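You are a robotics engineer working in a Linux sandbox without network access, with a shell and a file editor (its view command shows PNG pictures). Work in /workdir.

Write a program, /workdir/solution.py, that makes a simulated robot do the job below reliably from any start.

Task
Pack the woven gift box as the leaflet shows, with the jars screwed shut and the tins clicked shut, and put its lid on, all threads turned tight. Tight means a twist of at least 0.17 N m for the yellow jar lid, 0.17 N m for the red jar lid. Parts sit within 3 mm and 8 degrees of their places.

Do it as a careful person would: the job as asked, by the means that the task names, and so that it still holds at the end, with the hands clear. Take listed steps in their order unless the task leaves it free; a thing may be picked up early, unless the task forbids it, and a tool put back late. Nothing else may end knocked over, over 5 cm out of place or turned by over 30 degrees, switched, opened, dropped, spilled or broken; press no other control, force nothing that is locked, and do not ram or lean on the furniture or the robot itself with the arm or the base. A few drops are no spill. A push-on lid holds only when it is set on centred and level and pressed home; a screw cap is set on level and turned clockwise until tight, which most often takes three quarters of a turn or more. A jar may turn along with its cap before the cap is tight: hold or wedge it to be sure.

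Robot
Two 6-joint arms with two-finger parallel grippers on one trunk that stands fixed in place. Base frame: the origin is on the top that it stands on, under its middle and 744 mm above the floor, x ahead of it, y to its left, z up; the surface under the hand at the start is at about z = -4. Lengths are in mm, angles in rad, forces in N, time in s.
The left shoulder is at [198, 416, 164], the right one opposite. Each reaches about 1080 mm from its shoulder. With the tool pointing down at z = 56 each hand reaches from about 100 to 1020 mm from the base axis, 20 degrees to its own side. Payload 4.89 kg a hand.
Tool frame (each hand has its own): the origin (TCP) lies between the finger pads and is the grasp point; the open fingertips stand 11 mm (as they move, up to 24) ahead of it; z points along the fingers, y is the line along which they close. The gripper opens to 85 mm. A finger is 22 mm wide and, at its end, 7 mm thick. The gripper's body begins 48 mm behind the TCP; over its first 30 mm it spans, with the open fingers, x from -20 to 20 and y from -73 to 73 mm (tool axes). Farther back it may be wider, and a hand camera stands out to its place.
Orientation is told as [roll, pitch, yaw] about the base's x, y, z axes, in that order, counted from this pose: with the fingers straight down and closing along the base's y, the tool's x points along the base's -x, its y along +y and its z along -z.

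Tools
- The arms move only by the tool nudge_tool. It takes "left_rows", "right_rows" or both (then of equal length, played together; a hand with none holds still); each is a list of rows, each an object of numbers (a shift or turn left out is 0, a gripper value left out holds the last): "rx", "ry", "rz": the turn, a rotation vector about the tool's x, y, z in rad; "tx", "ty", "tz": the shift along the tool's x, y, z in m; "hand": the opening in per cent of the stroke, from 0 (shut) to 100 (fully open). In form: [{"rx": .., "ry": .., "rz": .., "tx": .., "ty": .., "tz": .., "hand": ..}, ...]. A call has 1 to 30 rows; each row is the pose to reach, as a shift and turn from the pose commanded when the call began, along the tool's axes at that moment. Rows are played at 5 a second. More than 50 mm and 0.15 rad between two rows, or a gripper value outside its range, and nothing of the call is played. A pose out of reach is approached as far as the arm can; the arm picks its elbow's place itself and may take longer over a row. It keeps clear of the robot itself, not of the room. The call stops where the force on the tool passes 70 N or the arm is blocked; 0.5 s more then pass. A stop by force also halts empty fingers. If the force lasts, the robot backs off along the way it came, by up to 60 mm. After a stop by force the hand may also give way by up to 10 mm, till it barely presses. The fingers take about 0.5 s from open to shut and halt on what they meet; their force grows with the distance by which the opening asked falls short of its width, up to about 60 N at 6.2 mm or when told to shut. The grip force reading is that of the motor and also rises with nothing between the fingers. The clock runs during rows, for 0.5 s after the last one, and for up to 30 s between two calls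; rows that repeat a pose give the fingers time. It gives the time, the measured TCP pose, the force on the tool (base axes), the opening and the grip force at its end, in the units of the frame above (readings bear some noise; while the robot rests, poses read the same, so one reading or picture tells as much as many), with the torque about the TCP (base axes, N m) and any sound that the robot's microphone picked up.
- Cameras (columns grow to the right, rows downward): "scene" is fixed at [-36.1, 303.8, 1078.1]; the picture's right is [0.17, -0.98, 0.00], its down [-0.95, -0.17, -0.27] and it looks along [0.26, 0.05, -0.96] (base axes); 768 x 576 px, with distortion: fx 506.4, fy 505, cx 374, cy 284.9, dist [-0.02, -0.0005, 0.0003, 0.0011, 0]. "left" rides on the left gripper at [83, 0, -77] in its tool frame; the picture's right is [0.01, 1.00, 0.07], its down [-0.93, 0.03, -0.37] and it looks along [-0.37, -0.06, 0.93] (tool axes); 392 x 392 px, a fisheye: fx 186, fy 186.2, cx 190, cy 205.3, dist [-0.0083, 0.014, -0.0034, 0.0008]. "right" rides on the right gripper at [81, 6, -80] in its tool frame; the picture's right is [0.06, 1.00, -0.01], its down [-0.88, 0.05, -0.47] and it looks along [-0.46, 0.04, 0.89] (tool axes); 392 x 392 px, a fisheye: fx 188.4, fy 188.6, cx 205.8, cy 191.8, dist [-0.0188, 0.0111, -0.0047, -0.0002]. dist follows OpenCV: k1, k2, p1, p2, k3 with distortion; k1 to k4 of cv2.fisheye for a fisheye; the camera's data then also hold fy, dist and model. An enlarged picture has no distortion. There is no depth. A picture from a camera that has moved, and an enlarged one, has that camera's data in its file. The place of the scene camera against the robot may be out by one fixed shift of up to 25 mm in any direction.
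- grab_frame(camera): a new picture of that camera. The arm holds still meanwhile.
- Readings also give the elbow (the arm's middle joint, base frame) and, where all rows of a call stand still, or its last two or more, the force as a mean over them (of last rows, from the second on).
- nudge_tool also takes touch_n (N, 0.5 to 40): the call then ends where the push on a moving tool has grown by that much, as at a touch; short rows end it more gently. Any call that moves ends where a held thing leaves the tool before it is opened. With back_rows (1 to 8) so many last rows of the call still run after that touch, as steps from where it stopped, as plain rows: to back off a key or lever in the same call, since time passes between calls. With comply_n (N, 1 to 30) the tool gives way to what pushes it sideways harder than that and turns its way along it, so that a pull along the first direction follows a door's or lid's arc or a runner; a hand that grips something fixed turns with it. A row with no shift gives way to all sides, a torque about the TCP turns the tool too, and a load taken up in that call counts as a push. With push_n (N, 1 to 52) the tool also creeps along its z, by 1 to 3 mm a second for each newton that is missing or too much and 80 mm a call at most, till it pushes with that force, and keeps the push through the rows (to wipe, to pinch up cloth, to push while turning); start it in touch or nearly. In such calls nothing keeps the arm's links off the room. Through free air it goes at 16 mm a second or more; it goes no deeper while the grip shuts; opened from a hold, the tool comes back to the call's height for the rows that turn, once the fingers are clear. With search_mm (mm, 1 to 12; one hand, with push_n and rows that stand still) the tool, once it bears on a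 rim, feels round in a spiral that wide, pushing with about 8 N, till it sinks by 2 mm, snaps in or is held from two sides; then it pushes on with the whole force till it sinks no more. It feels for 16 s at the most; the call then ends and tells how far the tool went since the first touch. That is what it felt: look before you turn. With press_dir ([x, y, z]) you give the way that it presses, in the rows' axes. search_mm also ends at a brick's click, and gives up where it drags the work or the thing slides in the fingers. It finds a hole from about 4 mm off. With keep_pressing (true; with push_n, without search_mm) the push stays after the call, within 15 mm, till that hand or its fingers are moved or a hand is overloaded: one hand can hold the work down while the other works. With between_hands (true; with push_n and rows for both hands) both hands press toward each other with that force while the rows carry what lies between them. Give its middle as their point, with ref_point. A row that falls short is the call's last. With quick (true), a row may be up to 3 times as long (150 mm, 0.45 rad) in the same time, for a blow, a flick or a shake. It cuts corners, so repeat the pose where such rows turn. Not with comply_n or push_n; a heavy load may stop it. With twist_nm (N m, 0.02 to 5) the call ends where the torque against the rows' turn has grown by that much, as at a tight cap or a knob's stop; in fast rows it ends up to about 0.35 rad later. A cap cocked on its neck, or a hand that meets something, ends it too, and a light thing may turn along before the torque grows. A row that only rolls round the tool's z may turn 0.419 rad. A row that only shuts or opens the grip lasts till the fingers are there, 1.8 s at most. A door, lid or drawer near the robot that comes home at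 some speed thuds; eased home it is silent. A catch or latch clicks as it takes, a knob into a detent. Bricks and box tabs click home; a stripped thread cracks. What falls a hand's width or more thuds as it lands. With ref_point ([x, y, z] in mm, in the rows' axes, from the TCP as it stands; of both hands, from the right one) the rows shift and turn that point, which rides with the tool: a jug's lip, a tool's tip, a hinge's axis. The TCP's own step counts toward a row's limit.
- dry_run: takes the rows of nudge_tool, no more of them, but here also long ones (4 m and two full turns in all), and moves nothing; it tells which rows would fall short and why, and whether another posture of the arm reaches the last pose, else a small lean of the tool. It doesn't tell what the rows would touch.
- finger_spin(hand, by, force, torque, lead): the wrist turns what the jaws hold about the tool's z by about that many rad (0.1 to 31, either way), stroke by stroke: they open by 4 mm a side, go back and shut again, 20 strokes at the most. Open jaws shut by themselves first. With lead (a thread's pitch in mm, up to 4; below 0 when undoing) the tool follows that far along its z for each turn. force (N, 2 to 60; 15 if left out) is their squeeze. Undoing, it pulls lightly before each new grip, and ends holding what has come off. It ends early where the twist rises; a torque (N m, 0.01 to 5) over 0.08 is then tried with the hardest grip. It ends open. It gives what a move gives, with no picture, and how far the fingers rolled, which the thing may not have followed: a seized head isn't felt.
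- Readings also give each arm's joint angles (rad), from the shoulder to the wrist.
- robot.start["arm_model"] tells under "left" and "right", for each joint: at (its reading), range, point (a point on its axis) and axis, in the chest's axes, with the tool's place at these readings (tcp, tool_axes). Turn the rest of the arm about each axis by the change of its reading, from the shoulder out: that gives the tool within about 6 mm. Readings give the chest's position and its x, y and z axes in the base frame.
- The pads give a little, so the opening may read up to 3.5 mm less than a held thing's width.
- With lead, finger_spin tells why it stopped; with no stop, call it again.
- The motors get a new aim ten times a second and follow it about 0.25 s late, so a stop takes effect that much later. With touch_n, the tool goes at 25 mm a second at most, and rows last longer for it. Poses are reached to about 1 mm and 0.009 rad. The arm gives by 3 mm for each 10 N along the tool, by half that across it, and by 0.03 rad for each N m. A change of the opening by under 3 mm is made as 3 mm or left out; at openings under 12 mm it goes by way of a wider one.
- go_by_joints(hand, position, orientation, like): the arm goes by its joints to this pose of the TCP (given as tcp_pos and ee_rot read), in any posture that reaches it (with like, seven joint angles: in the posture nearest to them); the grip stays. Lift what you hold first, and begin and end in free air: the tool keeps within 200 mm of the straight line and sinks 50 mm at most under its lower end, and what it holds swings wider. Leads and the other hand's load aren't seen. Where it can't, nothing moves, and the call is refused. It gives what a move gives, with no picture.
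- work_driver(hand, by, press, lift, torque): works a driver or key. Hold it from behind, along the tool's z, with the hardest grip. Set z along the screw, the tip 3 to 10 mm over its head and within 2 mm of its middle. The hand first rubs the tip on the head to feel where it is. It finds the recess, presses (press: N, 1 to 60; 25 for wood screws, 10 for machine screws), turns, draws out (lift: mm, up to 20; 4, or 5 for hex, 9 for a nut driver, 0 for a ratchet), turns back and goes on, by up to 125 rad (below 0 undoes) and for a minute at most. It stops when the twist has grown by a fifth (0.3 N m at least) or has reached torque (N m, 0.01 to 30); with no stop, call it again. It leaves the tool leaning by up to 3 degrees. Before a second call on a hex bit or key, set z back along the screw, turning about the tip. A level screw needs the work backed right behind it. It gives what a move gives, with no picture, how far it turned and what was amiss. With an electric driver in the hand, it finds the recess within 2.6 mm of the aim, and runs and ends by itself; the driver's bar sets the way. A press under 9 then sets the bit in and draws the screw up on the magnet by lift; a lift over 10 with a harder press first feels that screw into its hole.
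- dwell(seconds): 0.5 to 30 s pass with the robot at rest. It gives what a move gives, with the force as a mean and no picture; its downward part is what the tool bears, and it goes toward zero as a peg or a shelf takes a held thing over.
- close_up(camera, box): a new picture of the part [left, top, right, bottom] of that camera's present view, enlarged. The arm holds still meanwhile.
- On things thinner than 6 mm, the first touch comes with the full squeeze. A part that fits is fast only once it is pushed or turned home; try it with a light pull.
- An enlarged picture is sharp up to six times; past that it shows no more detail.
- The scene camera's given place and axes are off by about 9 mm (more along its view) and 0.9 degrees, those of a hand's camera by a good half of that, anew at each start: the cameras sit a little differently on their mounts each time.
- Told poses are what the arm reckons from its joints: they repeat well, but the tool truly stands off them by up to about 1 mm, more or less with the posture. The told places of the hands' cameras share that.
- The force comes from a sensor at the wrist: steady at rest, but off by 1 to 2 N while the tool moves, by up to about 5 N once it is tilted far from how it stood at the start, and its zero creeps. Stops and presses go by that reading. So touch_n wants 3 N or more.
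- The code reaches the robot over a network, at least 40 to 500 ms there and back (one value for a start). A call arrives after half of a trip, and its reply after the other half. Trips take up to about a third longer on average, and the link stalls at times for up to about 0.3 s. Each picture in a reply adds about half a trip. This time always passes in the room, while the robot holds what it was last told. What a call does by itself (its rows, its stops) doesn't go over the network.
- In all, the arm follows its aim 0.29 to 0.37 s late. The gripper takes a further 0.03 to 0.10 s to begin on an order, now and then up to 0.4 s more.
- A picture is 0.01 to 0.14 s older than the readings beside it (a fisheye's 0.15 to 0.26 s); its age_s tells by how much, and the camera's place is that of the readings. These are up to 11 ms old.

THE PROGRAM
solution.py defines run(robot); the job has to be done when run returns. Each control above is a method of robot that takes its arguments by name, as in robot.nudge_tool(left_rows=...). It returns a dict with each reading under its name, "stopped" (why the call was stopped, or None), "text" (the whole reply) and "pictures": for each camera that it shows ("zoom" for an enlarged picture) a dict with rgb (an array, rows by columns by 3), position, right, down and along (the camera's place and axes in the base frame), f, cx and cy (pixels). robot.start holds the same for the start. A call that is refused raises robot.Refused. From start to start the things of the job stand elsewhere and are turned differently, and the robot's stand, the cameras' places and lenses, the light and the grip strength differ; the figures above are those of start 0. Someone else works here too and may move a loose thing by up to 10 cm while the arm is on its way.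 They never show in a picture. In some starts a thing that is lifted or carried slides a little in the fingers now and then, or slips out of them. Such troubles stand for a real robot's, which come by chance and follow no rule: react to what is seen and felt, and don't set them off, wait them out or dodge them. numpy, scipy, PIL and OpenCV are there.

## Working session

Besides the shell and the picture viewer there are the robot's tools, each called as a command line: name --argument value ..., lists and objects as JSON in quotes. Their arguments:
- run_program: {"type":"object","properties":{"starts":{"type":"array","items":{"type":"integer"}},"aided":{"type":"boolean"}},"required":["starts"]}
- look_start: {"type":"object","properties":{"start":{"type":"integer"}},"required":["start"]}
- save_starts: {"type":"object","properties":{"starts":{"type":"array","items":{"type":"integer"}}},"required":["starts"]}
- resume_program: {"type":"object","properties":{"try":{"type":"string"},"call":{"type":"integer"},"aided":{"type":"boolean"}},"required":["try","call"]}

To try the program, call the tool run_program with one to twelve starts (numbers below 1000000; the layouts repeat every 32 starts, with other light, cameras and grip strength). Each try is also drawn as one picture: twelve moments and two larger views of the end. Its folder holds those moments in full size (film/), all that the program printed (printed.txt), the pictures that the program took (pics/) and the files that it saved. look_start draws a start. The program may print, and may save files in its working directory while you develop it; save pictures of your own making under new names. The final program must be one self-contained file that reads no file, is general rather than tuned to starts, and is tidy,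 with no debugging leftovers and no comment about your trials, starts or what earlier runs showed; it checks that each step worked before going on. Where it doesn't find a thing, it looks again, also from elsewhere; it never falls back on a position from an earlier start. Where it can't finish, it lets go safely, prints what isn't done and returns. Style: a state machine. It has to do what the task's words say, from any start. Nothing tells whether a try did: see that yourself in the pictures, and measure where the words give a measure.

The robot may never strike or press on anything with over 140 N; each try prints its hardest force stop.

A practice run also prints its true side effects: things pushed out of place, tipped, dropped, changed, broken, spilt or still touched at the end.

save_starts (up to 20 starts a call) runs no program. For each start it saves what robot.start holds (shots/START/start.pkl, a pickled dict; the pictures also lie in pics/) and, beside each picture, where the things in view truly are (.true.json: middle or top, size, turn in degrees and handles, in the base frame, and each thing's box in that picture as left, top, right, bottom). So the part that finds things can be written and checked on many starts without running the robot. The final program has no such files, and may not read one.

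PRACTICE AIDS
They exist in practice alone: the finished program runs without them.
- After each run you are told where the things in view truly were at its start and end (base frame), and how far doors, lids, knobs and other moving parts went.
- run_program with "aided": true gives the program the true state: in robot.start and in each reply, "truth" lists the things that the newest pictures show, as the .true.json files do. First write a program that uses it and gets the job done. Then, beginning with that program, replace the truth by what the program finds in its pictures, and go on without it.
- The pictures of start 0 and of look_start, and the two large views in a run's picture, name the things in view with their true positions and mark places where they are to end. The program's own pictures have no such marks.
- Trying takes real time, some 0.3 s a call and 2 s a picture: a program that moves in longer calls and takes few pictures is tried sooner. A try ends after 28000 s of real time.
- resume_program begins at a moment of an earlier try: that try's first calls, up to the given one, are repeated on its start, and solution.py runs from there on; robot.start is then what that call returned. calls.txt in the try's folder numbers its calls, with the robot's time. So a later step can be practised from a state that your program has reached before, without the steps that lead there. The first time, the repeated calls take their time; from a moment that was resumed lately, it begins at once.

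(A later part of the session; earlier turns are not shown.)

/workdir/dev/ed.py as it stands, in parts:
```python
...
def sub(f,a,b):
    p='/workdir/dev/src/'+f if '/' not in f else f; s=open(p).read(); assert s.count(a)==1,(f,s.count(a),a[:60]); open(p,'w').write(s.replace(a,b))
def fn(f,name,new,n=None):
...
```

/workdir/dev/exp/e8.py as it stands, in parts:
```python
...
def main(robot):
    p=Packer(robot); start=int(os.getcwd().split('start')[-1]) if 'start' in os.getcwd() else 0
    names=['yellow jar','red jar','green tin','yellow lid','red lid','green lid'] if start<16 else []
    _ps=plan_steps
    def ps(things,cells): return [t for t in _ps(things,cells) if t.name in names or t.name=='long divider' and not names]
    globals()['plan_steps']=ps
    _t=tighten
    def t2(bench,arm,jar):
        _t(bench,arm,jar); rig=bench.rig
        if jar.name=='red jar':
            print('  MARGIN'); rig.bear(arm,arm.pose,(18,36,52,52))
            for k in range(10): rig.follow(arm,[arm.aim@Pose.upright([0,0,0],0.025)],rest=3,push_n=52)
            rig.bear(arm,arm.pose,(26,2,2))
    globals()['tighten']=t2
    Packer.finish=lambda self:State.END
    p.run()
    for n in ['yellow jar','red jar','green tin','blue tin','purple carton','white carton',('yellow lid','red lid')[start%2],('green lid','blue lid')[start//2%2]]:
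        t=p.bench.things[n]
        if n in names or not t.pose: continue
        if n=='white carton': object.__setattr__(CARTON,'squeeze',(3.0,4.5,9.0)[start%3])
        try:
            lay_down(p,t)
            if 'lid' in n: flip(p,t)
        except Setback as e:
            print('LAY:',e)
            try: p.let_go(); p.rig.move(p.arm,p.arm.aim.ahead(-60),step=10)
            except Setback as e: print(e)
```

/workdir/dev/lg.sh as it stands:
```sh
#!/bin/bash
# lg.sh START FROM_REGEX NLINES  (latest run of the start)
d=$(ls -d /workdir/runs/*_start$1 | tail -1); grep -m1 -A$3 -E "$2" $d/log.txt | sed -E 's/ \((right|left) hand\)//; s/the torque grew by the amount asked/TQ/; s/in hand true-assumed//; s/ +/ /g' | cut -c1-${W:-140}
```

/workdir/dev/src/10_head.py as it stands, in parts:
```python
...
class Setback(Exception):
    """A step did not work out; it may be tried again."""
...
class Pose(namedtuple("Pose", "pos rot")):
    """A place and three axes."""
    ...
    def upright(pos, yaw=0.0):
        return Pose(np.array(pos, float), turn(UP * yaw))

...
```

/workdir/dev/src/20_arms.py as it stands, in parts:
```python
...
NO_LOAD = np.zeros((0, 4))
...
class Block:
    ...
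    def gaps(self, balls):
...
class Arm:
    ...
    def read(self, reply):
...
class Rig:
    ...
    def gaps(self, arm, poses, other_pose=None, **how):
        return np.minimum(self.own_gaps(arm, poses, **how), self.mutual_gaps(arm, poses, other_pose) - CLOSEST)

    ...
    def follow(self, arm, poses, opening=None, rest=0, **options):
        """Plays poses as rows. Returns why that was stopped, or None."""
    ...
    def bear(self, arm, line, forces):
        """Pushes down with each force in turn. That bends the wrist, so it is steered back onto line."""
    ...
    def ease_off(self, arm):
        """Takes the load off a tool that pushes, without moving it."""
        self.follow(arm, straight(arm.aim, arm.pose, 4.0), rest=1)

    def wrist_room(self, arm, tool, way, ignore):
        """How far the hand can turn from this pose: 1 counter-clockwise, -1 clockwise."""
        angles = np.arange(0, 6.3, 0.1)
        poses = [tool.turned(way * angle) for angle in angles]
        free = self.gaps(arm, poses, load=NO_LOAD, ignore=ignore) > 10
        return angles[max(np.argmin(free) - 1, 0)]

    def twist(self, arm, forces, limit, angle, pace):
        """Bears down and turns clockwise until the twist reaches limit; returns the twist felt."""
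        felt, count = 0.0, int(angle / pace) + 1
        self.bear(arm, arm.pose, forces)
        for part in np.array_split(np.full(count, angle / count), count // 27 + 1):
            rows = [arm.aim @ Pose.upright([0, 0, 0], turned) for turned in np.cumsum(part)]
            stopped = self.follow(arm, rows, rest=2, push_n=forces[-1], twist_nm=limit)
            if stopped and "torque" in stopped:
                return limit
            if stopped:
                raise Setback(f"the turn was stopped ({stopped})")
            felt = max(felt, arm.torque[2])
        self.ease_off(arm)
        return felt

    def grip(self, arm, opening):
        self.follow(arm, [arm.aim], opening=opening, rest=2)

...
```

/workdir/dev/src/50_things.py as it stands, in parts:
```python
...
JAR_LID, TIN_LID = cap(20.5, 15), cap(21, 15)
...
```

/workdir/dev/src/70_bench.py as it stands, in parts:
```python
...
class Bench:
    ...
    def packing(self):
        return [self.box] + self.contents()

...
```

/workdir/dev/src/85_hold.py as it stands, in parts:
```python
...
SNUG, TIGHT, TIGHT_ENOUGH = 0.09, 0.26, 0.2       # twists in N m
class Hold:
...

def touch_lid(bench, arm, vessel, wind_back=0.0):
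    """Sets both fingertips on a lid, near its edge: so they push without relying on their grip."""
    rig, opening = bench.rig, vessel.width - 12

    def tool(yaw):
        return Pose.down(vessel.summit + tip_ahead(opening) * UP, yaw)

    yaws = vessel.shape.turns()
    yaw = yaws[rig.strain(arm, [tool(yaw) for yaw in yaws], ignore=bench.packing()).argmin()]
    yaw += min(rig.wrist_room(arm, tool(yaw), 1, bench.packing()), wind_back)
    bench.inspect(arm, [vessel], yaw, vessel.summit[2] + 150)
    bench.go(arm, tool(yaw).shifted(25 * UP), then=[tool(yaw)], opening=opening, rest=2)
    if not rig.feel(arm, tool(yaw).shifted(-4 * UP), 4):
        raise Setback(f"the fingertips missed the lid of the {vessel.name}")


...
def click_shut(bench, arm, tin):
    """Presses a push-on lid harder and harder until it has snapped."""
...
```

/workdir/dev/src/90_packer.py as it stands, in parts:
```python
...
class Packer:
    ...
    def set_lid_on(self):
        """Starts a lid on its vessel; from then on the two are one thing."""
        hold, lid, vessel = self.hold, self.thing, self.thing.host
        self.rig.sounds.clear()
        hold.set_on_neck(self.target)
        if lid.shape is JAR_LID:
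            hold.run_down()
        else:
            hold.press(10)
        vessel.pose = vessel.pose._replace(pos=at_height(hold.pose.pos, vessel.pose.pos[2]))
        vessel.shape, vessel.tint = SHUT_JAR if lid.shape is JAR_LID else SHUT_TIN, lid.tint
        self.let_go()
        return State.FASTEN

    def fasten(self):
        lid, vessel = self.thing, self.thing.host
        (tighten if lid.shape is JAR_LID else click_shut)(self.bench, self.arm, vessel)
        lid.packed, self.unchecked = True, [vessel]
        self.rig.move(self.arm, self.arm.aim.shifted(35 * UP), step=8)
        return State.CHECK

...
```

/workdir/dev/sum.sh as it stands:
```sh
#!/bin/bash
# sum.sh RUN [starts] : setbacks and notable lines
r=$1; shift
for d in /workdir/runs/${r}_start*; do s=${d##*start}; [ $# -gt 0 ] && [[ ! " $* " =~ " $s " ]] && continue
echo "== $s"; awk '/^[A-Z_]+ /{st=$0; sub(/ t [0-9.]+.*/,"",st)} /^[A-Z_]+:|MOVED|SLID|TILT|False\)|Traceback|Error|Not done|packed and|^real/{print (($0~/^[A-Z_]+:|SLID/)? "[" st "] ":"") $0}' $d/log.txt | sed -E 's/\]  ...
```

```bash
cd /workdir && dev/lg.sh 11 "^FASTEN red" 78 | cut -c1-118 | sed -E 's/lean \[[^]]*\] //'
```

```text
FASTEN red lid right # 298 t 557.0
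 m37 red jar [305.5 -6.8 2.8] d [0.0 0.8 2.1] sup 0.98 0.96 err [0.5 0.2 1.2] 
 # 305 touch_n=4 row 12: touch [305.9 -6.4 100.6] yaw 1.77 F [0 0 2] T 0.01 w 28.6
 # 306 push_n=18 [306.0 -6.5 99.9] yaw 1.76 F [-1 0 18] T 0.01 w 28.6
 # 307 push_n=36 [305.5 -6.5 99.6] yaw 1.76 F [-1 -1 35] T 0.01 w 29.2
 # 308 push_n=52 [307.0 -6.1 98.7] yaw 1.76 F [ 0 0 50] T 0.02 w 29.2
 # 309 push_n=52 [306.1 -6.3 98.6] yaw 1.76 F [ 2 0 51] T 0.02 w 29.2
 # 310 push_n=52 twist_nm=0.26 [304.8 -7.8 98.0] yaw 0.23 F [ 0 -3 52] T 0.02 w 29.2
 # 311 push_n=52 twist_nm=0.26 [304.1 -6.6 97.3] yaw -1.24 F [-4 1 52] T 0.04 w 29.2
FASTEN: the lid of the red jar still turns at 0.04 N m
 # 313 row 3: the held thing left the tool [304.1 -6.4 110.2] yaw -1.24 F [-1 0 0] T 0.0 w 27.9
FASTEN red lid right # 314 t 600.2
 m38 red jar [305.0 -5.3 1.1] d [-0.5 1.5 -1.7] sup 0.99 0.98 err [ 0.0 0.7 -0.5] 
 # 320 touch_n=4 row 12: touch [305.4 -4.7 99.2] yaw 1.76 F [0 0 2] T 0.02 w 27.9
 # 321 push_n=18 [305.5 -4.7 98.7] yaw 1.76 F [-1 0 18] T 0.02 w 27.9
 # 322 push_n=36 [305.0 -4.9 98.2] yaw 1.76 F [-1 0 36] T 0.02 w 28.9
 # 323 push_n=52 [305.4 -4.9 97.9] yaw 1.76 F [-1 -1 52] T 0.02 w 29.2
 # 324 push_n=52 [305.3 -4.9 97.9] yaw 1.76 F [-1 -1 52] T 0.02 w 29.2
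 # 325 push_n=52 twist_nm=0.26 row 8: TQ [305.8 -4.5 98.9] yaw 1.36 F [0 0 5] T 0.02 w 26.5
 MARGIN
 # 326 push_n=18 [305.8 -4.5 98.5] yaw 1.35 F [-1 0 17] T 0.02 w 26.5
 # 327 push_n=36 [306.3 -4.5 98.2] yaw 1.35 F [-1 0 35] T 0.01 w 27.2
 # 328 push_n=52 [305.8 -4.5 97.9] yaw 1.35 F [-1 0 52] T 0.0 w 27.5
 # 329 push_n=52 [305.8 -4.5 97.9] yaw 1.35 F [-1 0 52] T 0.01 w 27.5
 # 330 push_n=52 [306.2 -4.5 98.0] yaw 1.33 F [-1 -1 52] T 0.12 w 27.5
 # 331 push_n=52 [305.6 -4.2 97.9] yaw 1.31 F [-1 0 52] T 0.1 w 27.5
 # 332 push_n=52 [305.6 -4.3 97.8] yaw 1.29 F [-1 0 53] T 0.11 w 27.5
 # 333 push_n=52 [306.0 -4.4 97.9] yaw 1.26 F [-1 0 52] T 0.13 w 27.5
 # 334 push_n=52 [306.0 -4.3 97.8] yaw 1.23 F [-1 0 53] T 0.18 w 27.5
 # 335 push_n=52 [305.6 -4.3 97.9] yaw 1.21 F [ 0 0 51] T 0.11 w 27.5
 # 336 push_n=52 [305.6 -4.2 97.8] yaw 1.19 F [ 0 0 52] T 0.25 w 27.5
 # 337 push_n=52 [305.7 -4.2 97.8] yaw 1.16 F [-1 0 51] T 0.24 w 27.5
 # 338 push_n=52 [305.6 -4.2 97.8] yaw 1.13 F [ 0 0 52] T 0.15 w 27.5
 # 339 push_n=52 [305.6 -4.3 97.8] yaw 1.11 F [ 0 0 52] T 0.12 w 27.5
 # 340 push_n=26 [305.9 -4.3 98.3] yaw 1.11 F [ 0 -1 26] T 0.02 w 26.9
 # 341 push_n=2 row 8: the held thing left the tool [305.5 -4.7 99.5] yaw 1.11 F [0 1 2] T 0.0 w 29.2
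CHECK red lid right # 344 t 660.0
 m39 box [339.5 46.5 -2.7] d [0.9 0.9 0.1] sup 0.99 0.98 err [0.5 0.5 0.9] 
 m40 red jar [305.7 -4.8 1.0] d [ 0.4 -0.9 -0.2] sup 0.97 0.94 err [ 0.7 0.2 -0.6] 
 => [('red jar', [1.17, -0.17, 0.0], True)]
GRASP green lid right # 350 t 664.5 yaw -1.3 lean 0.0 [10, 18] False
 m41 green lid [554.6 285.5 -3.0] d [ 0.6 -0.3 0.0] sup 0.98 0.98 err [ 0.6 -0.5 0.4] 
 m42 green lid [554.5 285.5 -3.7] d [-0.1 -0.0 -0.7] sup 0.96 0.94 err [ 0.5 -0.5 -0.3] 
 h43 [ 0.6 -0.0 0.4] tilt 0 w 40.8/41.3 65.4
 grip w 40.8/41.3 F 65 first [-0.2 0.0 0.1] sup 0.98 
CARRY green lid right # 359 t 680.6
 m44 green tin [373.6 99.6 1.0] d [-0.1 0.1 0.5] sup 0.74 0.71 err [ 0.6 0.6 -0.5] 
 h45 [0.9 0.2 0.3] tilt 0 w 40.8/41.3 64.7
 grip w 40.8/41.3 F 65 first [-0.2 0.0 0.1] sup 0.95 
SET_LID_ON green lid right # 366 t 691.3
 # 368 touch_n=4.0 row 25: touch [373.6 99.9 89.5] yaw -0.12 F [-1 0 1] T 0.01 w 40.8
FASTEN green lid right # 372 t 705.0
 m46 green tin [373.8 100.4 1.8] d [0.2 0.5 0.7] sup 0.98 0.96 err [0.8 0.4 0.2] 
 # 378 touch_n=4 row 12: touch [374.0 100.6 99.8] yaw 0.26 F [0 0 2] T 0.02 w 29.2
 # 379 push_n=15 [374.0 100.6 99.3] yaw 0.26 F [ 0 0 14] T 0.01 w 29.2
 # 380 push_n=26 snap [373.8 100.3 97.9] yaw 0.26 F [ 0 0 25] T 0.01 w 29.6
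CHECK green lid right # 382 t 722.5
 m47 box [339.5 46.9 -3.1] d [-0.0 0.4 -0.4] sup 0.98 0.97 err [0.5 0.9 0.5] 
 m48 green tin [373.9 100.2 0.9] d [ 0.1 -0.5 -0.5] sup 0.98 0.96 err [ 0.9 0.2 -0.7] 
 => [('green tin', [0.87, 0.03, 0.0], True)]
LAY blue tin right 1.1454365113940943 # 388
 m49 blue tin [148.3 104.2 -4.0] d [-0.6 -0.2 -1.0] sup 0.76 0.72 err [ 1.3 0.2 -0.6] 
 grip w 40.8/41.3 F 26 
 to [398.5 354.5 17.6] [ 0.7 -0.7 0.1] 0.36836612014650666
 # 402 touch_n=4.0 row 15: touch [431.7 320.2 29.2] yaw 2.23 F [2 4 0] T 0.52 w 40.8
 height -0.5065394119085482
Traceback (most recent call last):
 File "solution.py", line 2346, in run
 try: globals().get('main',_run)(robot)
 ~~~~~~~~~~~~~~~~~~~~~~~~~~^^^^^^^
 File "solution.py", line 2402, in main
 lay_down(p,t)
 ~~~~~~~~^^^^^
 File "solution.py", line 2364, in lay_down
 h.hover(t,t.pos[2]+30); print(' height',h.lower(t)); q=h.pose; p.let_go(); shoot(p,thing)
 ~~~~~^^^^^^^^^
 File "solution.py", line 2367, in shoot
 n=len(META); LAST['tag']='round'; b.look_round(arm,t.pos+rng.normal(size=3)*[30,30,0],b.table+280,80,5); m=len(META);
 ^^^
```

```bash
cd /workdir && cat > /tmp/p.py <<'E'
exec(open('dev/ed.py').read())
sub('20_arms.py','''        free = self.gaps(arm, poses, load=NO_LOAD, ignore=ignore) > 10
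        return angles[max(np.argmin(free) - 1, 0)]''','''        gaps = self.gaps(arm, poses, load=NO_LOAD, ignore=ignore)
        return angles[max(np.argmin(gaps > min(gaps[0] - 2, 10)) - 1, 0)]''')
fn('20_arms.py','twist','''
    def twist(self, arm, forces, limit, angle, pace):
        """Bears down and turns clockwise by up to angle; True if the twist reached limit."""
        count = int(angle / pace) + 1
        self.bear(arm, arm.pose, forces)
        slack = arm.torque[2]
        for part in np.array_split(np.full(count, angle / count), count // 27 + 1):
            rows = [arm.aim @ Pose.upright([0, 0, 0], turned) for turned in np.cumsum(part)]
            stopped = self.follow(arm, rows, rest=2, push_n=forces[-1],
                                  twist_nm=max(limit - (arm.torque[2] - slack), 0.03))
            if stopped and "torque" in stopped:
                return True
            if stopped:
                raise Setback(f"the turn was stopped ({stopped})")
        self.ease_off(arm)
        return False
''')
fn('85_hold.py','tighten','''
def tighten(bench, arm, jar, attempt):
    """Turns a cap tight while the push on it wedges the jar against the box's floor."""
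    rig = bench.rig
    touch_lid(bench, arm, jar, wind_back=True)
    room = rig.wrist_room(arm, arm.aim, -1, bench.packing())
    if not rig.twist(arm, (18, 36, 52, 52), max(TIGHT - 0.02 * attempt, TIGHT_ENOUGH), room, 0.06):
        raise Setback(f"the lid of the {jar.name} still turns")
''')
sub('85_hold.py','wind_back=0.0):','wind_back=False):')
sub('85_hold.py','''    yaw += min(rig.wrist_room(arm, tool(yaw), 1, bench.packing()), wind_back)
''','''    if wind_back:
        yaw += rig.wrist_room(arm, tool(yaw), 1, bench.packing())
''')
sub('90_packer.py','''        (tighten if lid.shape is JAR_LID else click_shut)(self.bench, self.arm, vessel)
''','''        if lid.shape is JAR_LID:
            tighten(self.bench, self.arm, vessel, self.setbacks[lid])
        else:
            click_shut(self.bench, self.arm, vessel)
''')
sub('dev/exp/e8.py','LAID=[]','LAID=[]; rng=np.random.default_rng(1)')
sub('dev/exp/e8.py',"    globals()['tighten']=t2\n","")
E
python3 /tmp/p.py && dev/build.sh dev/exp/h.py dev/exp/e8.py
```

```text
2410 solution.py
```

run_program --starts '[16,17,18,19,20,22,5,3]' --aided true

```text
start 16: the program ran to its end; ended at 343 s after 153 calls; force stops 0; side effects: gift ginger is still touched; picture: runs/024_start16/film.png
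truly, at the start (base frame, mm): woven gift box middle [344.0, 145.0, 15.0], turned -99.0 degrees; woven lid middle [365.0, -77.0, 31.0], turned -104.0 degrees; long divider middle [512.0, 124.0, 16.0], turned 89.0 degrees; short divider middle [448.0, 125.0, 16.0], turned -92.0 degrees; short divider middle [480.0, 125.0, 16.0], turned 89.0 degrees; yellow turmeric jar middle [275.0, 314.0, 26.0], turned -136.0 degrees; red ginger jar middle [251.0, -23.0, 26.0], turned 55.0 degrees; green fingerroot tin middle [188.0, 65.0, 26.0], turned 97.0 degrees; blue galangal tin middle [527.0, 353.0, 26.0], turned -82.0 degrees; white tea carton middle [354.0, 429.0, 27.0], turned 95.0 degrees; purple tea carton middle [494.0, 469.0, 27.0], turned -149.0 degrees; yellow jar lid middle [402.0, 277.0, -1.0], turned -103.0 degrees; red jar lid middle [228.0, 392.0, -1.0], turned -1.0 degrees; green tin lid middle [420.0, 500.0, -1.0], turned -81.0 degrees; blue tin lid middle [242.0, 165.0, -1.0], turned 154.0 degrees; rhizome middle [348.0, 744.0, 3.0], turned 74.0 degrees
truly, at the end (base frame, mm): woven gift box middle [343.0, 144.0, 15.0], turned -99.0 degrees; woven lid middle [365.0, -77.0, 31.0], turned -104.0 degrees; long divider middle [343.0, 145.0, 16.0], turned 81.0 degrees; short divider middle [448.0, 125.0, 16.0], turned -92.0 degrees; short divider middle [480.0, 125.0, 16.0], turned 89.0 degrees; yellow turmeric jar middle [497.0, -105.0, 12.0], turned 14.0 degrees; red ginger jar middle [251.0, -23.0, 116.0], turned 55.0 degrees; green fingerroot tin middle [188.0, 65.0, 26.0], turned 97.0 degrees; blue galangal tin middle [527.0, 353.0, 26.0], turned -82.0 degrees; white tea carton middle [354.0, 429.0, 27.0], turned 95.0 degrees; purple tea carton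 middle [494.0, 469.0, 27.0], turned -149.0 degrees; yellow jar lid middle [402.0, 277.0, -1.0], turned -103.0 degrees; red jar lid middle [228.0, 392.0, -1.0], turned -1.0 degrees; green tin lid middle [420.0, 500.0, -1.0], turned -81.0 degrees; blue tin lid middle [242.0, 165.0, -1.0], turned 154.0 degrees; slotted holder middle [480.0, 125.0, 1.0], turned -91.0 degrees

start 17: the program ran to its end; ended at 424 s after 183 calls; force stops 0; side effects: gift fingerroot is still touched; picture: runs/024_start17/film.png
truly, at the start (base frame, mm): woven gift box middle [256.0, 48.0, 20.0], turned -78.0 degrees; woven lid middle [442.0, -137.0, 37.0], turned 103.0 degrees; long divider middle [486.0, 240.0, 21.0], turned 98.0 degrees; short divider middle [418.0, 230.0, 21.0], turned -81.0 degrees; short divider middle [452.0, 235.0, 21.0], turned -81.0 degrees; yellow turmeric jar middle [186.0, 369.0, 31.0], turned -49.0 degrees; red ginger jar middle [236.0, -314.0, 31.0], turned -6.0 degrees; green fingerroot tin middle [246.0, 201.0, 31.0], turned -30.0 degrees; blue galangal tin middle [344.0, 352.0, 31.0], turned -106.0 degrees; white tea carton middle [440.0, 446.0, 32.0], turned 26.0 degrees; purple tea carton middle [315.0, -144.0, 32.0], turned 90.0 degrees; yellow jar lid middle [309.0, 275.0, 2.0], turned 25.0 degrees; red jar lid middle [308.0, 432.0, 2.0], turned 6.0 degrees; green tin lid middle [170.0, 472.0, 2.0], turned -86.0 degrees; blue tin lid middle [119.0, 223.0, 2.0], turned 168.0 degrees; leaflet middle [628.0, 134.0, 125.0], turned -85.0 degrees
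truly, at the end (base frame, mm): woven gift box middle [256.0, 49.0, 20.0], turned -77.0 degrees; woven lid middle [442.0, -137.0, 37.0], turned 103.0 degrees; long divider middle [256.0, 49.0, 21.0], turned 103.0 degrees; short divider middle [418.0, 230.0, 21.0], turned -81.0 degrees; short divider middle [452.0, 235.0, 21.0], turned -81.0 degrees; yellow turmeric jar middle [102.0, -180.0, 16.0], turned 96.0 degrees; red ginger jar middle [215.0, -231.0, 16.0], turned -149.0 degrees; green fingerroot tin middle [246.0, 200.0, 121.0], turned -30.0 degrees; blue galangal tin middle [344.0, 352.0, 31.0], turned -106.0 degrees; white tea carton middle [440.0, 446.0, 32.0], turned 26.0 degrees; purple tea carton middle [315.0, -144.0, 32.0], turned 90.0 degrees; yellow jar lid middle [309.0, 275.0, 2.0], turned 25.0 degrees; red jar lid middle [308.0, 432.0, 2.0], turned 6.0 degrees; green tin lid middle [170.0, 472.0, 2.0], turned -86.0 degrees; blue tin lid middle [119.0, 223.0, 2.0], turned 168.0 degrees; slotted holder middle [452.0, 235.0, 4.0], turned -82.0 degrees

start 18: the program ran to its end; ended at 262 s after 120 calls; force stops 0; side effects: gift turmeric is still touched; picture: runs/024_start18/film.png
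truly, at the start (base frame, mm): woven gift box middle [288.0, 37.0, 17.0], turned 98.0 degrees; woven lid middle [378.0, -291.0, 35.0], turned -97.0 degrees; long divider middle [480.0, -18.0, 18.0], turned 89.0 degrees; short divider middle [410.0, -17.0, 18.0], turned 89.0 degrees; short divider middle [445.0, -17.0, 18.0], turned 89.0 degrees; yellow turmeric jar middle [339.0, -127.0, 29.0], turned -105.0 degrees; red ginger jar middle [330.0, 385.0, 29.0], turned 126.0 degrees; green fingerroot tin middle [142.0, 139.0, 29.0], turned -129.0 degrees; blue galangal tin middle [220.0, -111.0, 29.0], turned 144.0 degrees; white tea carton middle [177.0, -212.0, 30.0], turned 47.0 degrees; purple tea carton middle [378.0, 307.0, 30.0], turned -25.0 degrees; yellow jar lid middle [481.0, 144.0, -1.0], turned 173.0 degrees; red jar lid middle [449.0, 264.0, -1.0], turned 116.0 degrees; green tin lid middle [398.0, 425.0, -1.0], turned 65.0 degrees; blue tin lid middle [102.0, 235.0, -1.0], turned -97.0 degrees; leaflet middle [626.0, 9.0, 125.0], turned -94.0 degrees
truly, at the end (base frame, mm): woven gift box middle [288.0, 37.0, 17.0], turned 99.0 degrees; woven lid middle [378.0, -291.0, 35.0], turned -97.0 degrees; long divider middle [288.0, 37.0, 18.0], turned 99.0 degrees; short divider middle [410.0, -16.0, 18.0], turned 89.0 degrees; short divider middle [445.0, -17.0, 18.0], turned 89.0 degrees; yellow turmeric jar middle [338.0, -127.0, 119.0], turned -105.0 degrees; red ginger jar middle [330.0, 385.0, 29.0], turned 126.0 degrees; green fingerroot tin middle [142.0, 139.0, 29.0], turned -129.0 degrees; blue galangal tin middle [220.0, -111.0, 29.0], turned 144.0 degrees; white tea carton middle [177.0, -212.0, 30.0], turned 47.0 degrees; purple tea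 carton middle [378.0, 307.0, 30.0], turned -25.0 degrees; yellow jar lid middle [481.0, 144.0, -1.0], turned 173.0 degrees; red jar lid middle [449.0, 264.0, -1.0], turned 116.0 degrees; green tin lid middle [398.0, 425.0, -1.0], turned 65.0 degrees; blue tin lid middle [102.0, 235.0, -1.0], turned -97.0 degrees; slotted holder middle [445.0, -17.0, 1.0], turned -91.0 degrees
truly, parts that move: yellow key slides from 0 (shut) to 2 (open) mm: -0 at the start, -0 to -0 on the way, -0 at the end

start 19: the program ran to its end; ended at 253 s after 122 calls; force stops 0; side effects: gift turmeric is still touched; picture: runs/024_start19/film.png
truly, at the start (base frame, mm): woven gift box middle [212.0, -38.0, 22.0], turned 85.0 degrees; woven lid middle [432.0, -258.0, 39.0], turned 70.0 degrees; long divider middle [407.0, -24.0, 23.0], turned 119.0 degrees; short divider middle [347.0, -57.0, 23.0], turned 119.0 degrees; short divider middle [377.0, -40.0, 23.0], turned 119.0 degrees; yellow turmeric jar middle [460.0, 220.0, 33.0], turned -136.0 degrees; red ginger jar middle [346.0, 222.0, 33.0], turned 78.0 degrees; green fingerroot tin middle [303.0, 448.0, 33.0], turned -167.0 degrees; blue galangal tin middle [360.0, 133.0, 33.0], turned 74.0 degrees; purple tea carton middle [469.0, -26.0, 34.0], turned -130.0 degrees; white tea carton middle [148.0, -179.0, 34.0], turned -158.0 degrees; yellow jar lid middle [353.0, 359.0, 4.0], turned -53.0 degrees; red jar lid middle [242.0, 336.0, 4.0], turned 151.0 degrees; green tin lid middle [463.0, 324.0, 4.0], turned -84.0 degrees; blue tin lid middle [530.0, 358.0, 4.0], turned 17.0 degrees; leaflet middle [645.0, 34.0, 120.0], turned -94.0 degrees
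truly, at the end (base frame, mm): woven gift box middle [212.0, -37.0, 22.0], turned 84.0 degrees; woven lid middle [432.0, -258.0, 39.0], turned 70.0 degrees; long divider middle [212.0, -37.0, 23.0], turned 85.0 degrees; short divider middle [347.0, -57.0, 23.0], turned 119.0 degrees; short divider middle [377.0, -40.0, 23.0], turned 119.0 degrees; yellow turmeric jar middle [460.0, 219.0, 123.0], turned -136.0 degrees; red ginger jar middle [346.0, 222.0, 33.0], turned 78.0 degrees; green fingerroot tin middle [303.0, 448.0, 33.0], turned -167.0 degrees; blue galangal tin middle [360.0, 133.0, 33.0], turned 74.0 degrees; purple tea carton middle [469.0, -26.0, 34.0], turned -130.0 degrees; white tea carton middle [148.0, -179.0, 34.0], turned -158.0 degrees; yellow jar lid middle [353.0, 359.0, 4.0], turned -53.0 degrees; red jar lid middle [242.0, 336.0, 4.0], turned 151.0 degrees; green tin lid middle [463.0, 324.0, 4.0], turned -84.0 degrees; blue tin lid middle [530.0, 358.0, 4.0], turned 17.0 degrees; leaflet middle [645.0, 34.0, 120.0], turned -94.0 degrees

start 20: the program ran to its end; ended at 272 s after 120 calls; force stops 0; side effects: gift fingerroot is still touched; picture: runs/024_start20/film.png
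truly, at the start (base frame, mm): woven gift box middle [246.0, 39.0, 14.0], turned 108.0 degrees; woven lid middle [423.0, -298.0, 31.0], turned 168.0 degrees; long divider middle [446.0, -79.0, 15.0], turned 67.0 degrees; short divider middle [386.0, -54.0, 15.0], turned 67.0 degrees; short divider middle [416.0, -67.0, 15.0], turned 67.0 degrees; yellow turmeric jar middle [154.0, -117.0, 25.0], turned -144.0 degrees; red ginger jar middle [254.0, 222.0, 25.0], turned 50.0 degrees; green fingerroot tin middle [485.0, 348.0, 25.0], turned -72.0 degrees; blue galangal tin middle [450.0, 240.0, 25.0], turned -20.0 degrees; white tea carton middle [360.0, 364.0, 26.0], turned -144.0 degrees; purple tea carton middle [308.0, -107.0, 26.0], turned -96.0 degrees; yellow jar lid middle [590.0, 275.0, -2.0], turned 1.0 degrees; red jar lid middle [442.0, 136.0, -2.0], turned -124.0 degrees; green tin lid middle [147.0, 271.0, -2.0], turned -67.0 degrees; blue tin lid middle [304.0, 412.0, -2.0], turned -68.0 degrees; leaflet middle [633.0, 20.0, 125.0], turned -95.0 degrees
truly, at the end (base frame, mm): woven gift box middle [247.0, 38.0, 14.0], turned 108.0 degrees; woven lid middle [423.0, -298.0, 31.0], turned 168.0 degrees; long divider middle [247.0, 38.0, 15.0], turned 108.0 degrees; short divider middle [386.0, -54.0, 15.0], turned 67.0 degrees; short divider middle [416.0, -67.0, 15.0], turned 67.0 degrees; yellow turmeric jar middle [154.0, -117.0, 25.0], turned -144.0 degrees; red ginger jar middle [254.0, 222.0, 25.0], turned 50.0 degrees; green fingerroot tin middle [485.0, 347.0, 115.0], turned -72.0 degrees; blue galangal tin middle [450.0, 240.0, 25.0], turned -20.0 degrees; white tea carton middle [360.0, 364.0, 26.0], turned -144.0 degrees; purple tea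 carton middle [308.0, -107.0, 26.0], turned -96.0 degrees; yellow jar lid middle [590.0, 275.0, -2.0], turned 1.0 degrees; red jar lid middle [442.0, 136.0, -2.0], turned -124.0 degrees; green tin lid middle [147.0, 271.0, -2.0], turned -67.0 degrees; blue tin lid middle [304.0, 412.0, -2.0], turned -68.0 degrees; leaflet middle [633.0, 20.0, 125.0], turned -95.0 degrees

start 22: the program ran to its end; ended at 298 s after 129 calls; force stops 0; side effects: gift turmeric is still touched; picture: runs/024_start22/film.png
truly, at the start (base frame, mm): woven gift box middle [298.0, 137.0, 14.0], turned -78.0 degrees; woven lid middle [307.0, -124.0, 30.0], turned -150.0 degrees; long divider middle [475.0, 96.0, 15.0], turned 76.0 degrees; short divider middle [415.0, 119.0, 15.0], turned -104.0 degrees; short divider middle [446.0, 111.0, 15.0], turned 76.0 degrees; yellow turmeric jar middle [147.0, 226.0, 24.0], turned 162.0 degrees; red ginger jar middle [208.0, 440.0, 24.0], turned -82.0 degrees; green fingerroot tin middle [148.0, 104.0, 24.0], turned -70.0 degrees; blue galangal tin middle [528.0, 407.0, 24.0], turned 77.0 degrees; white tea carton middle [269.0, 301.0, 26.0], turned 90.0 degrees; purple tea carton middle [458.0, 372.0, 26.0], turned 161.0 degrees; yellow jar lid middle [453.0, 262.0, -2.0], turned 139.0 degrees; red jar lid middle [354.0, 360.0, -2.0], turned -167.0 degrees; green tin lid middle [293.0, 504.0, -2.0], turned 174.0 degrees; blue tin lid middle [227.0, 379.0, -2.0], turned -92.0 degrees; leaflet middle [609.0, 136.0, 116.0], turned -87.0 degrees
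truly, at the end (base frame, mm): woven gift box middle [298.0, 137.0, 14.0], turned -78.0 degrees; woven lid middle [307.0, -124.0, 30.0], turned -150.0 degrees; long divider middle [298.0, 138.0, 15.0], turned 102.0 degrees; short divider middle [415.0, 119.0, 15.0], turned -104.0 degrees; short divider middle [446.0, 111.0, 15.0], turned 76.0 degrees; yellow turmeric jar middle [146.0, 226.0, 115.0], turned 162.0 degrees; red ginger jar middle [208.0, 440.0, 24.0], turned -82.0 degrees; green fingerroot tin middle [148.0, 104.0, 24.0], turned -70.0 degrees; blue galangal tin middle [528.0, 407.0, 24.0], turned 77.0 degrees; white tea carton middle [269.0, 301.0, 26.0], turned 90.0 degrees; purple tea carton middle [458.0, 372.0, 26.0], turned 161.0 degrees; yellow jar lid middle [453.0, 262.0, -2.0], turned 139.0 degrees; red jar lid middle [354.0, 360.0, -2.0], turned -167.0 degrees; green tin lid middle [293.0, 504.0, -2.0], turned 174.0 degrees; blue tin lid middle [227.0, 379.0, -2.0], turned -92.0 degrees; pouch middle [112.0, 822.0, 9.0]

start 5: the program ran to its end; ended at 799 s after 372 calls; force stops 0; side effects: gift galangal is still touched; picture: runs/024_start5/film.png
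truly, at the start (base frame, mm): woven gift box middle [322.0, 206.0, 23.0], turned -94.0 degrees; woven lid middle [541.0, -96.0, 40.0], turned 162.0 degrees; long divider middle [514.0, 262.0, 24.0], turned 85.0 degrees; short divider middle [446.0, 270.0, 24.0], turned 84.0 degrees; short divider middle [480.0, 266.0, 24.0], turned 84.0 degrees; yellow turmeric jar middle [351.0, 471.0, 34.0], turned 10.0 degrees; red ginger jar middle [115.0, 40.0, 34.0], turned 161.0 degrees; green fingerroot tin middle [216.0, 429.0, 34.0], turned -153.0 degrees; blue galangal tin middle [543.0, 532.0, 34.0], turned 86.0 degrees; purple tea carton middle [290.0, 549.0, 35.0], turned 166.0 degrees; white tea carton middle [150.0, 227.0, 35.0], turned -167.0 degrees; yellow jar lid middle [298.0, 640.0, 5.0], turned 148.0 degrees; red jar lid middle [391.0, 345.0, 5.0], turned 89.0 degrees; green tin lid middle [588.0, 589.0, 5.0], turned 167.0 degrees; blue tin lid middle [374.0, 571.0, 5.0], turned 1.0 degrees; leaflet middle [637.0, 228.0, 133.0], turned -97.0 degrees
truly, at the end (base frame, mm): woven gift box middle [322.0, 206.0, 23.0], turned -94.0 degrees; woven lid middle [541.0, -96.0, 40.0], turned 162.0 degrees; long divider middle [514.0, 262.0, 24.0], turned 85.0 degrees; short divider middle [446.0, 270.0, 24.0], turned 84.0 degrees; short divider middle [480.0, 266.0, 24.0], turned 84.0 degrees; yellow turmeric jar middle [297.0, 265.0, 39.0], turned -28.0 degrees; red ginger jar middle [289.0, 152.0, 39.0], turned -180.0 degrees; green fingerroot tin middle [354.0, 262.0, 39.0], turned 99.0 degrees; blue galangal tin middle [543.0, 532.0, 124.0], turned 86.0 degrees; purple tea carton middle [290.0, 549.0, 35.0], turned 166.0 degrees; white tea carton middle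 [150.0, 227.0, 35.0], turned -167.0 degrees; yellow jar lid middle [297.0, 265.0, 70.0], turned -23.0 degrees; red jar lid middle [289.0, 152.0, 70.0], turned -85.0 degrees; green tin lid middle [354.0, 262.0, 70.0], turned -117.0 degrees; blue tin lid middle [374.0, 571.0, 5.0], turned 1.0 degrees; slotted holder middle [480.0, 266.0, 7.0], turned -96.0 degrees

start 3: the program ran to its end; ended at 677 s after 310 calls; force stops 0; side effects: gift galangal is still touched; picture: runs/024_start3/film.png
truly, at the start (base frame, mm): woven gift box middle [301.0, 50.0, 23.0], turned -80.0 degrees; woven lid middle [362.0, -205.0, 40.0], turned 95.0 degrees; long divider middle [453.0, 98.0, 24.0], turned 99.0 degrees; short divider middle [389.0, 88.0, 24.0], turned 99.0 degrees; short divider middle [421.0, 93.0, 24.0], turned 99.0 degrees; yellow turmeric jar middle [97.0, -105.0, 34.0], turned 165.0 degrees; red ginger jar middle [276.0, 248.0, 34.0], turned 115.0 degrees; green fingerroot tin middle [157.0, -217.0, 34.0], turned 38.0 degrees; blue galangal tin middle [85.0, 216.0, 34.0], turned 46.0 degrees; white tea carton middle [346.0, 271.0, 35.0], turned -87.0 degrees; purple tea carton middle [346.0, 387.0, 35.0], turned -127.0 degrees; yellow jar lid middle [173.0, 23.0, 6.0], turned 23.0 degrees; red jar lid middle [162.0, -112.0, 6.0], turned -31.0 degrees; green tin lid middle [285.0, 372.0, 6.0], turned 160.0 degrees; blue tin lid middle [165.0, 237.0, 6.0], turned 38.0 degrees; leaflet middle [606.0, 106.0, 141.0], turned -84.0 degrees
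truly, at the end (base frame, mm): woven gift box middle [300.0, 49.0, 23.0], turned -81.0 degrees; woven lid middle [362.0, -205.0, 40.0], turned 95.0 degrees; long divider middle [453.0, 98.0, 24.0], turned 99.0 degrees; short divider middle [389.0, 88.0, 24.0], turned 99.0 degrees; short divider middle [421.0, 93.0, 24.0], turned 99.0 degrees; yellow turmeric jar middle [263.0, 100.0, 39.0], turned 151.0 degrees; red ginger jar middle [281.0, -9.0, 39.0], turned 86.0 degrees; green fingerroot tin middle [318.0, 109.0, 39.0], turned 137.0 degrees; blue galangal tin middle [84.0, 216.0, 124.0], turned 47.0 degrees; white tea carton middle [346.0, 271.0, 35.0], turned -87.0 degrees; purple tea carton middle [346.0, 387.0, 35.0], turned -127.0 degrees; yellow jar lid middle [263.0, 100.0, 69.0], turned -13.0 degrees; red jar lid middle [281.0, -9.0, 69.0], turned -15.0 degrees; green tin lid middle [318.0, 109.0, 69.0], turned 140.0 degrees; blue tin lid middle [165.0, 237.0, 6.0], turned 38.0 degrees; slotted holder middle [421.0, 93.0, 8.0], turned -81.0 degrees
truly, parts that move: yellow key slides from 0 (shut) to 2 (open) mm: -0 at the start, -0 to -0 on the way, -0 at the end
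```

```bash
cd /workdir && dev/sum.sh 024; grep -h "^  to" runs/024*/log.txt; tail -5 runs/024_start18/log.txt
```

```text
== 16
  MOVED yellow turmeric jar [275.0, 314.0, 26.0] [497.0, -105.0, 12.0] 91
Traceback (most recent call last):
AssertionError
real 423 cpu 25 clock 342.8
== 17
  MOVED yellow turmeric jar [186.0, 369.0, 31.0] [102.0, -180.0, 16.0] 91
  MOVED red ginger jar [236.0, -314.0, 31.0] [215.0, -231.0, 16.0] 91
Traceback (most recent call last):
AssertionError
real 511 cpu 26 clock 424.3
== 18
[SLOT_IN long divider right # 93]    felt dz -3.7 SLID
Traceback (most recent call last):
AssertionError
real 345 cpu 23 clock 261.6
== 19
Traceback (most recent call last):
AssertionError
real 328 cpu 24 clock 252.5
== 20
Traceback (most recent call last):
AssertionError
real 348 cpu 22 clock 271.7
== 22
Traceback (most recent call last):
AssertionError
real 362 cpu 23 clock 297.9
== 3
   => [('yellow jar', [2.89, -0.09, 0.0], False)]
Traceback (most recent call last):
AssertionError
real 838 cpu 26 clock 677.1
== 5
   => [('red jar', [1.79, -0.29, 0.0], False)]
  MOVED green tin lid [588.0, 589.0, 5.0] [520.0, 594.0, 5.0] 0
[GRASP green lid left # 305] the green lid is not where it was last seen
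Traceback (most recent call last):
AssertionError
real 983 cpu 30 clock 799.2
  to [489.9 -73.9  13.3] [ 0.2 -1.0  0.1] 0.4350351554857606
  to [193.4 -17.3  13.3] [ 0.1 -0.2  1.0] 0.043129771493851284
  to [  64.5 -181.7   16.4] [1.0 0.1 0.1] 0.563516847033559
  to [ 232.4 -261.7   16.4] [-0.6  0.8  0.1] 0.5390493366318068
  to [472.5  76.6  15.4] [-0.9  0.1  0.4] 0.15359814546144987
  to [234.7 242.8  14.6] [ 0.8 -0.4  0.4] 0.2666434208282476
  to [178.2 174.1  19.9] [ 0.1 -0.7  0.7] 0.050774703064212515
  to [  93.6 -199.4   11.8] [0.9 0.3 0.4] 0.15654196108785434
  to [116.4 -30.1  12.3] [1.0 0.0 0.1] 0.5061724609448004
  to [  43.4 -199.2   19.9] [1.0 0.1 0.1] 0.41736042114215854
  to [309.3  67.0  19.6] [ 0.2 -0.9  0.4] 0.10486395288637021
  File "solution.py", line 2367, in lay_down
    t=best[1]; print('  to',t.pos,t.rot[:,2],best[0]); assert t.lean>1.5
                                                              ^^^^^^^^^^
AssertionError
real 345 cpu 23 clock 261.6
```

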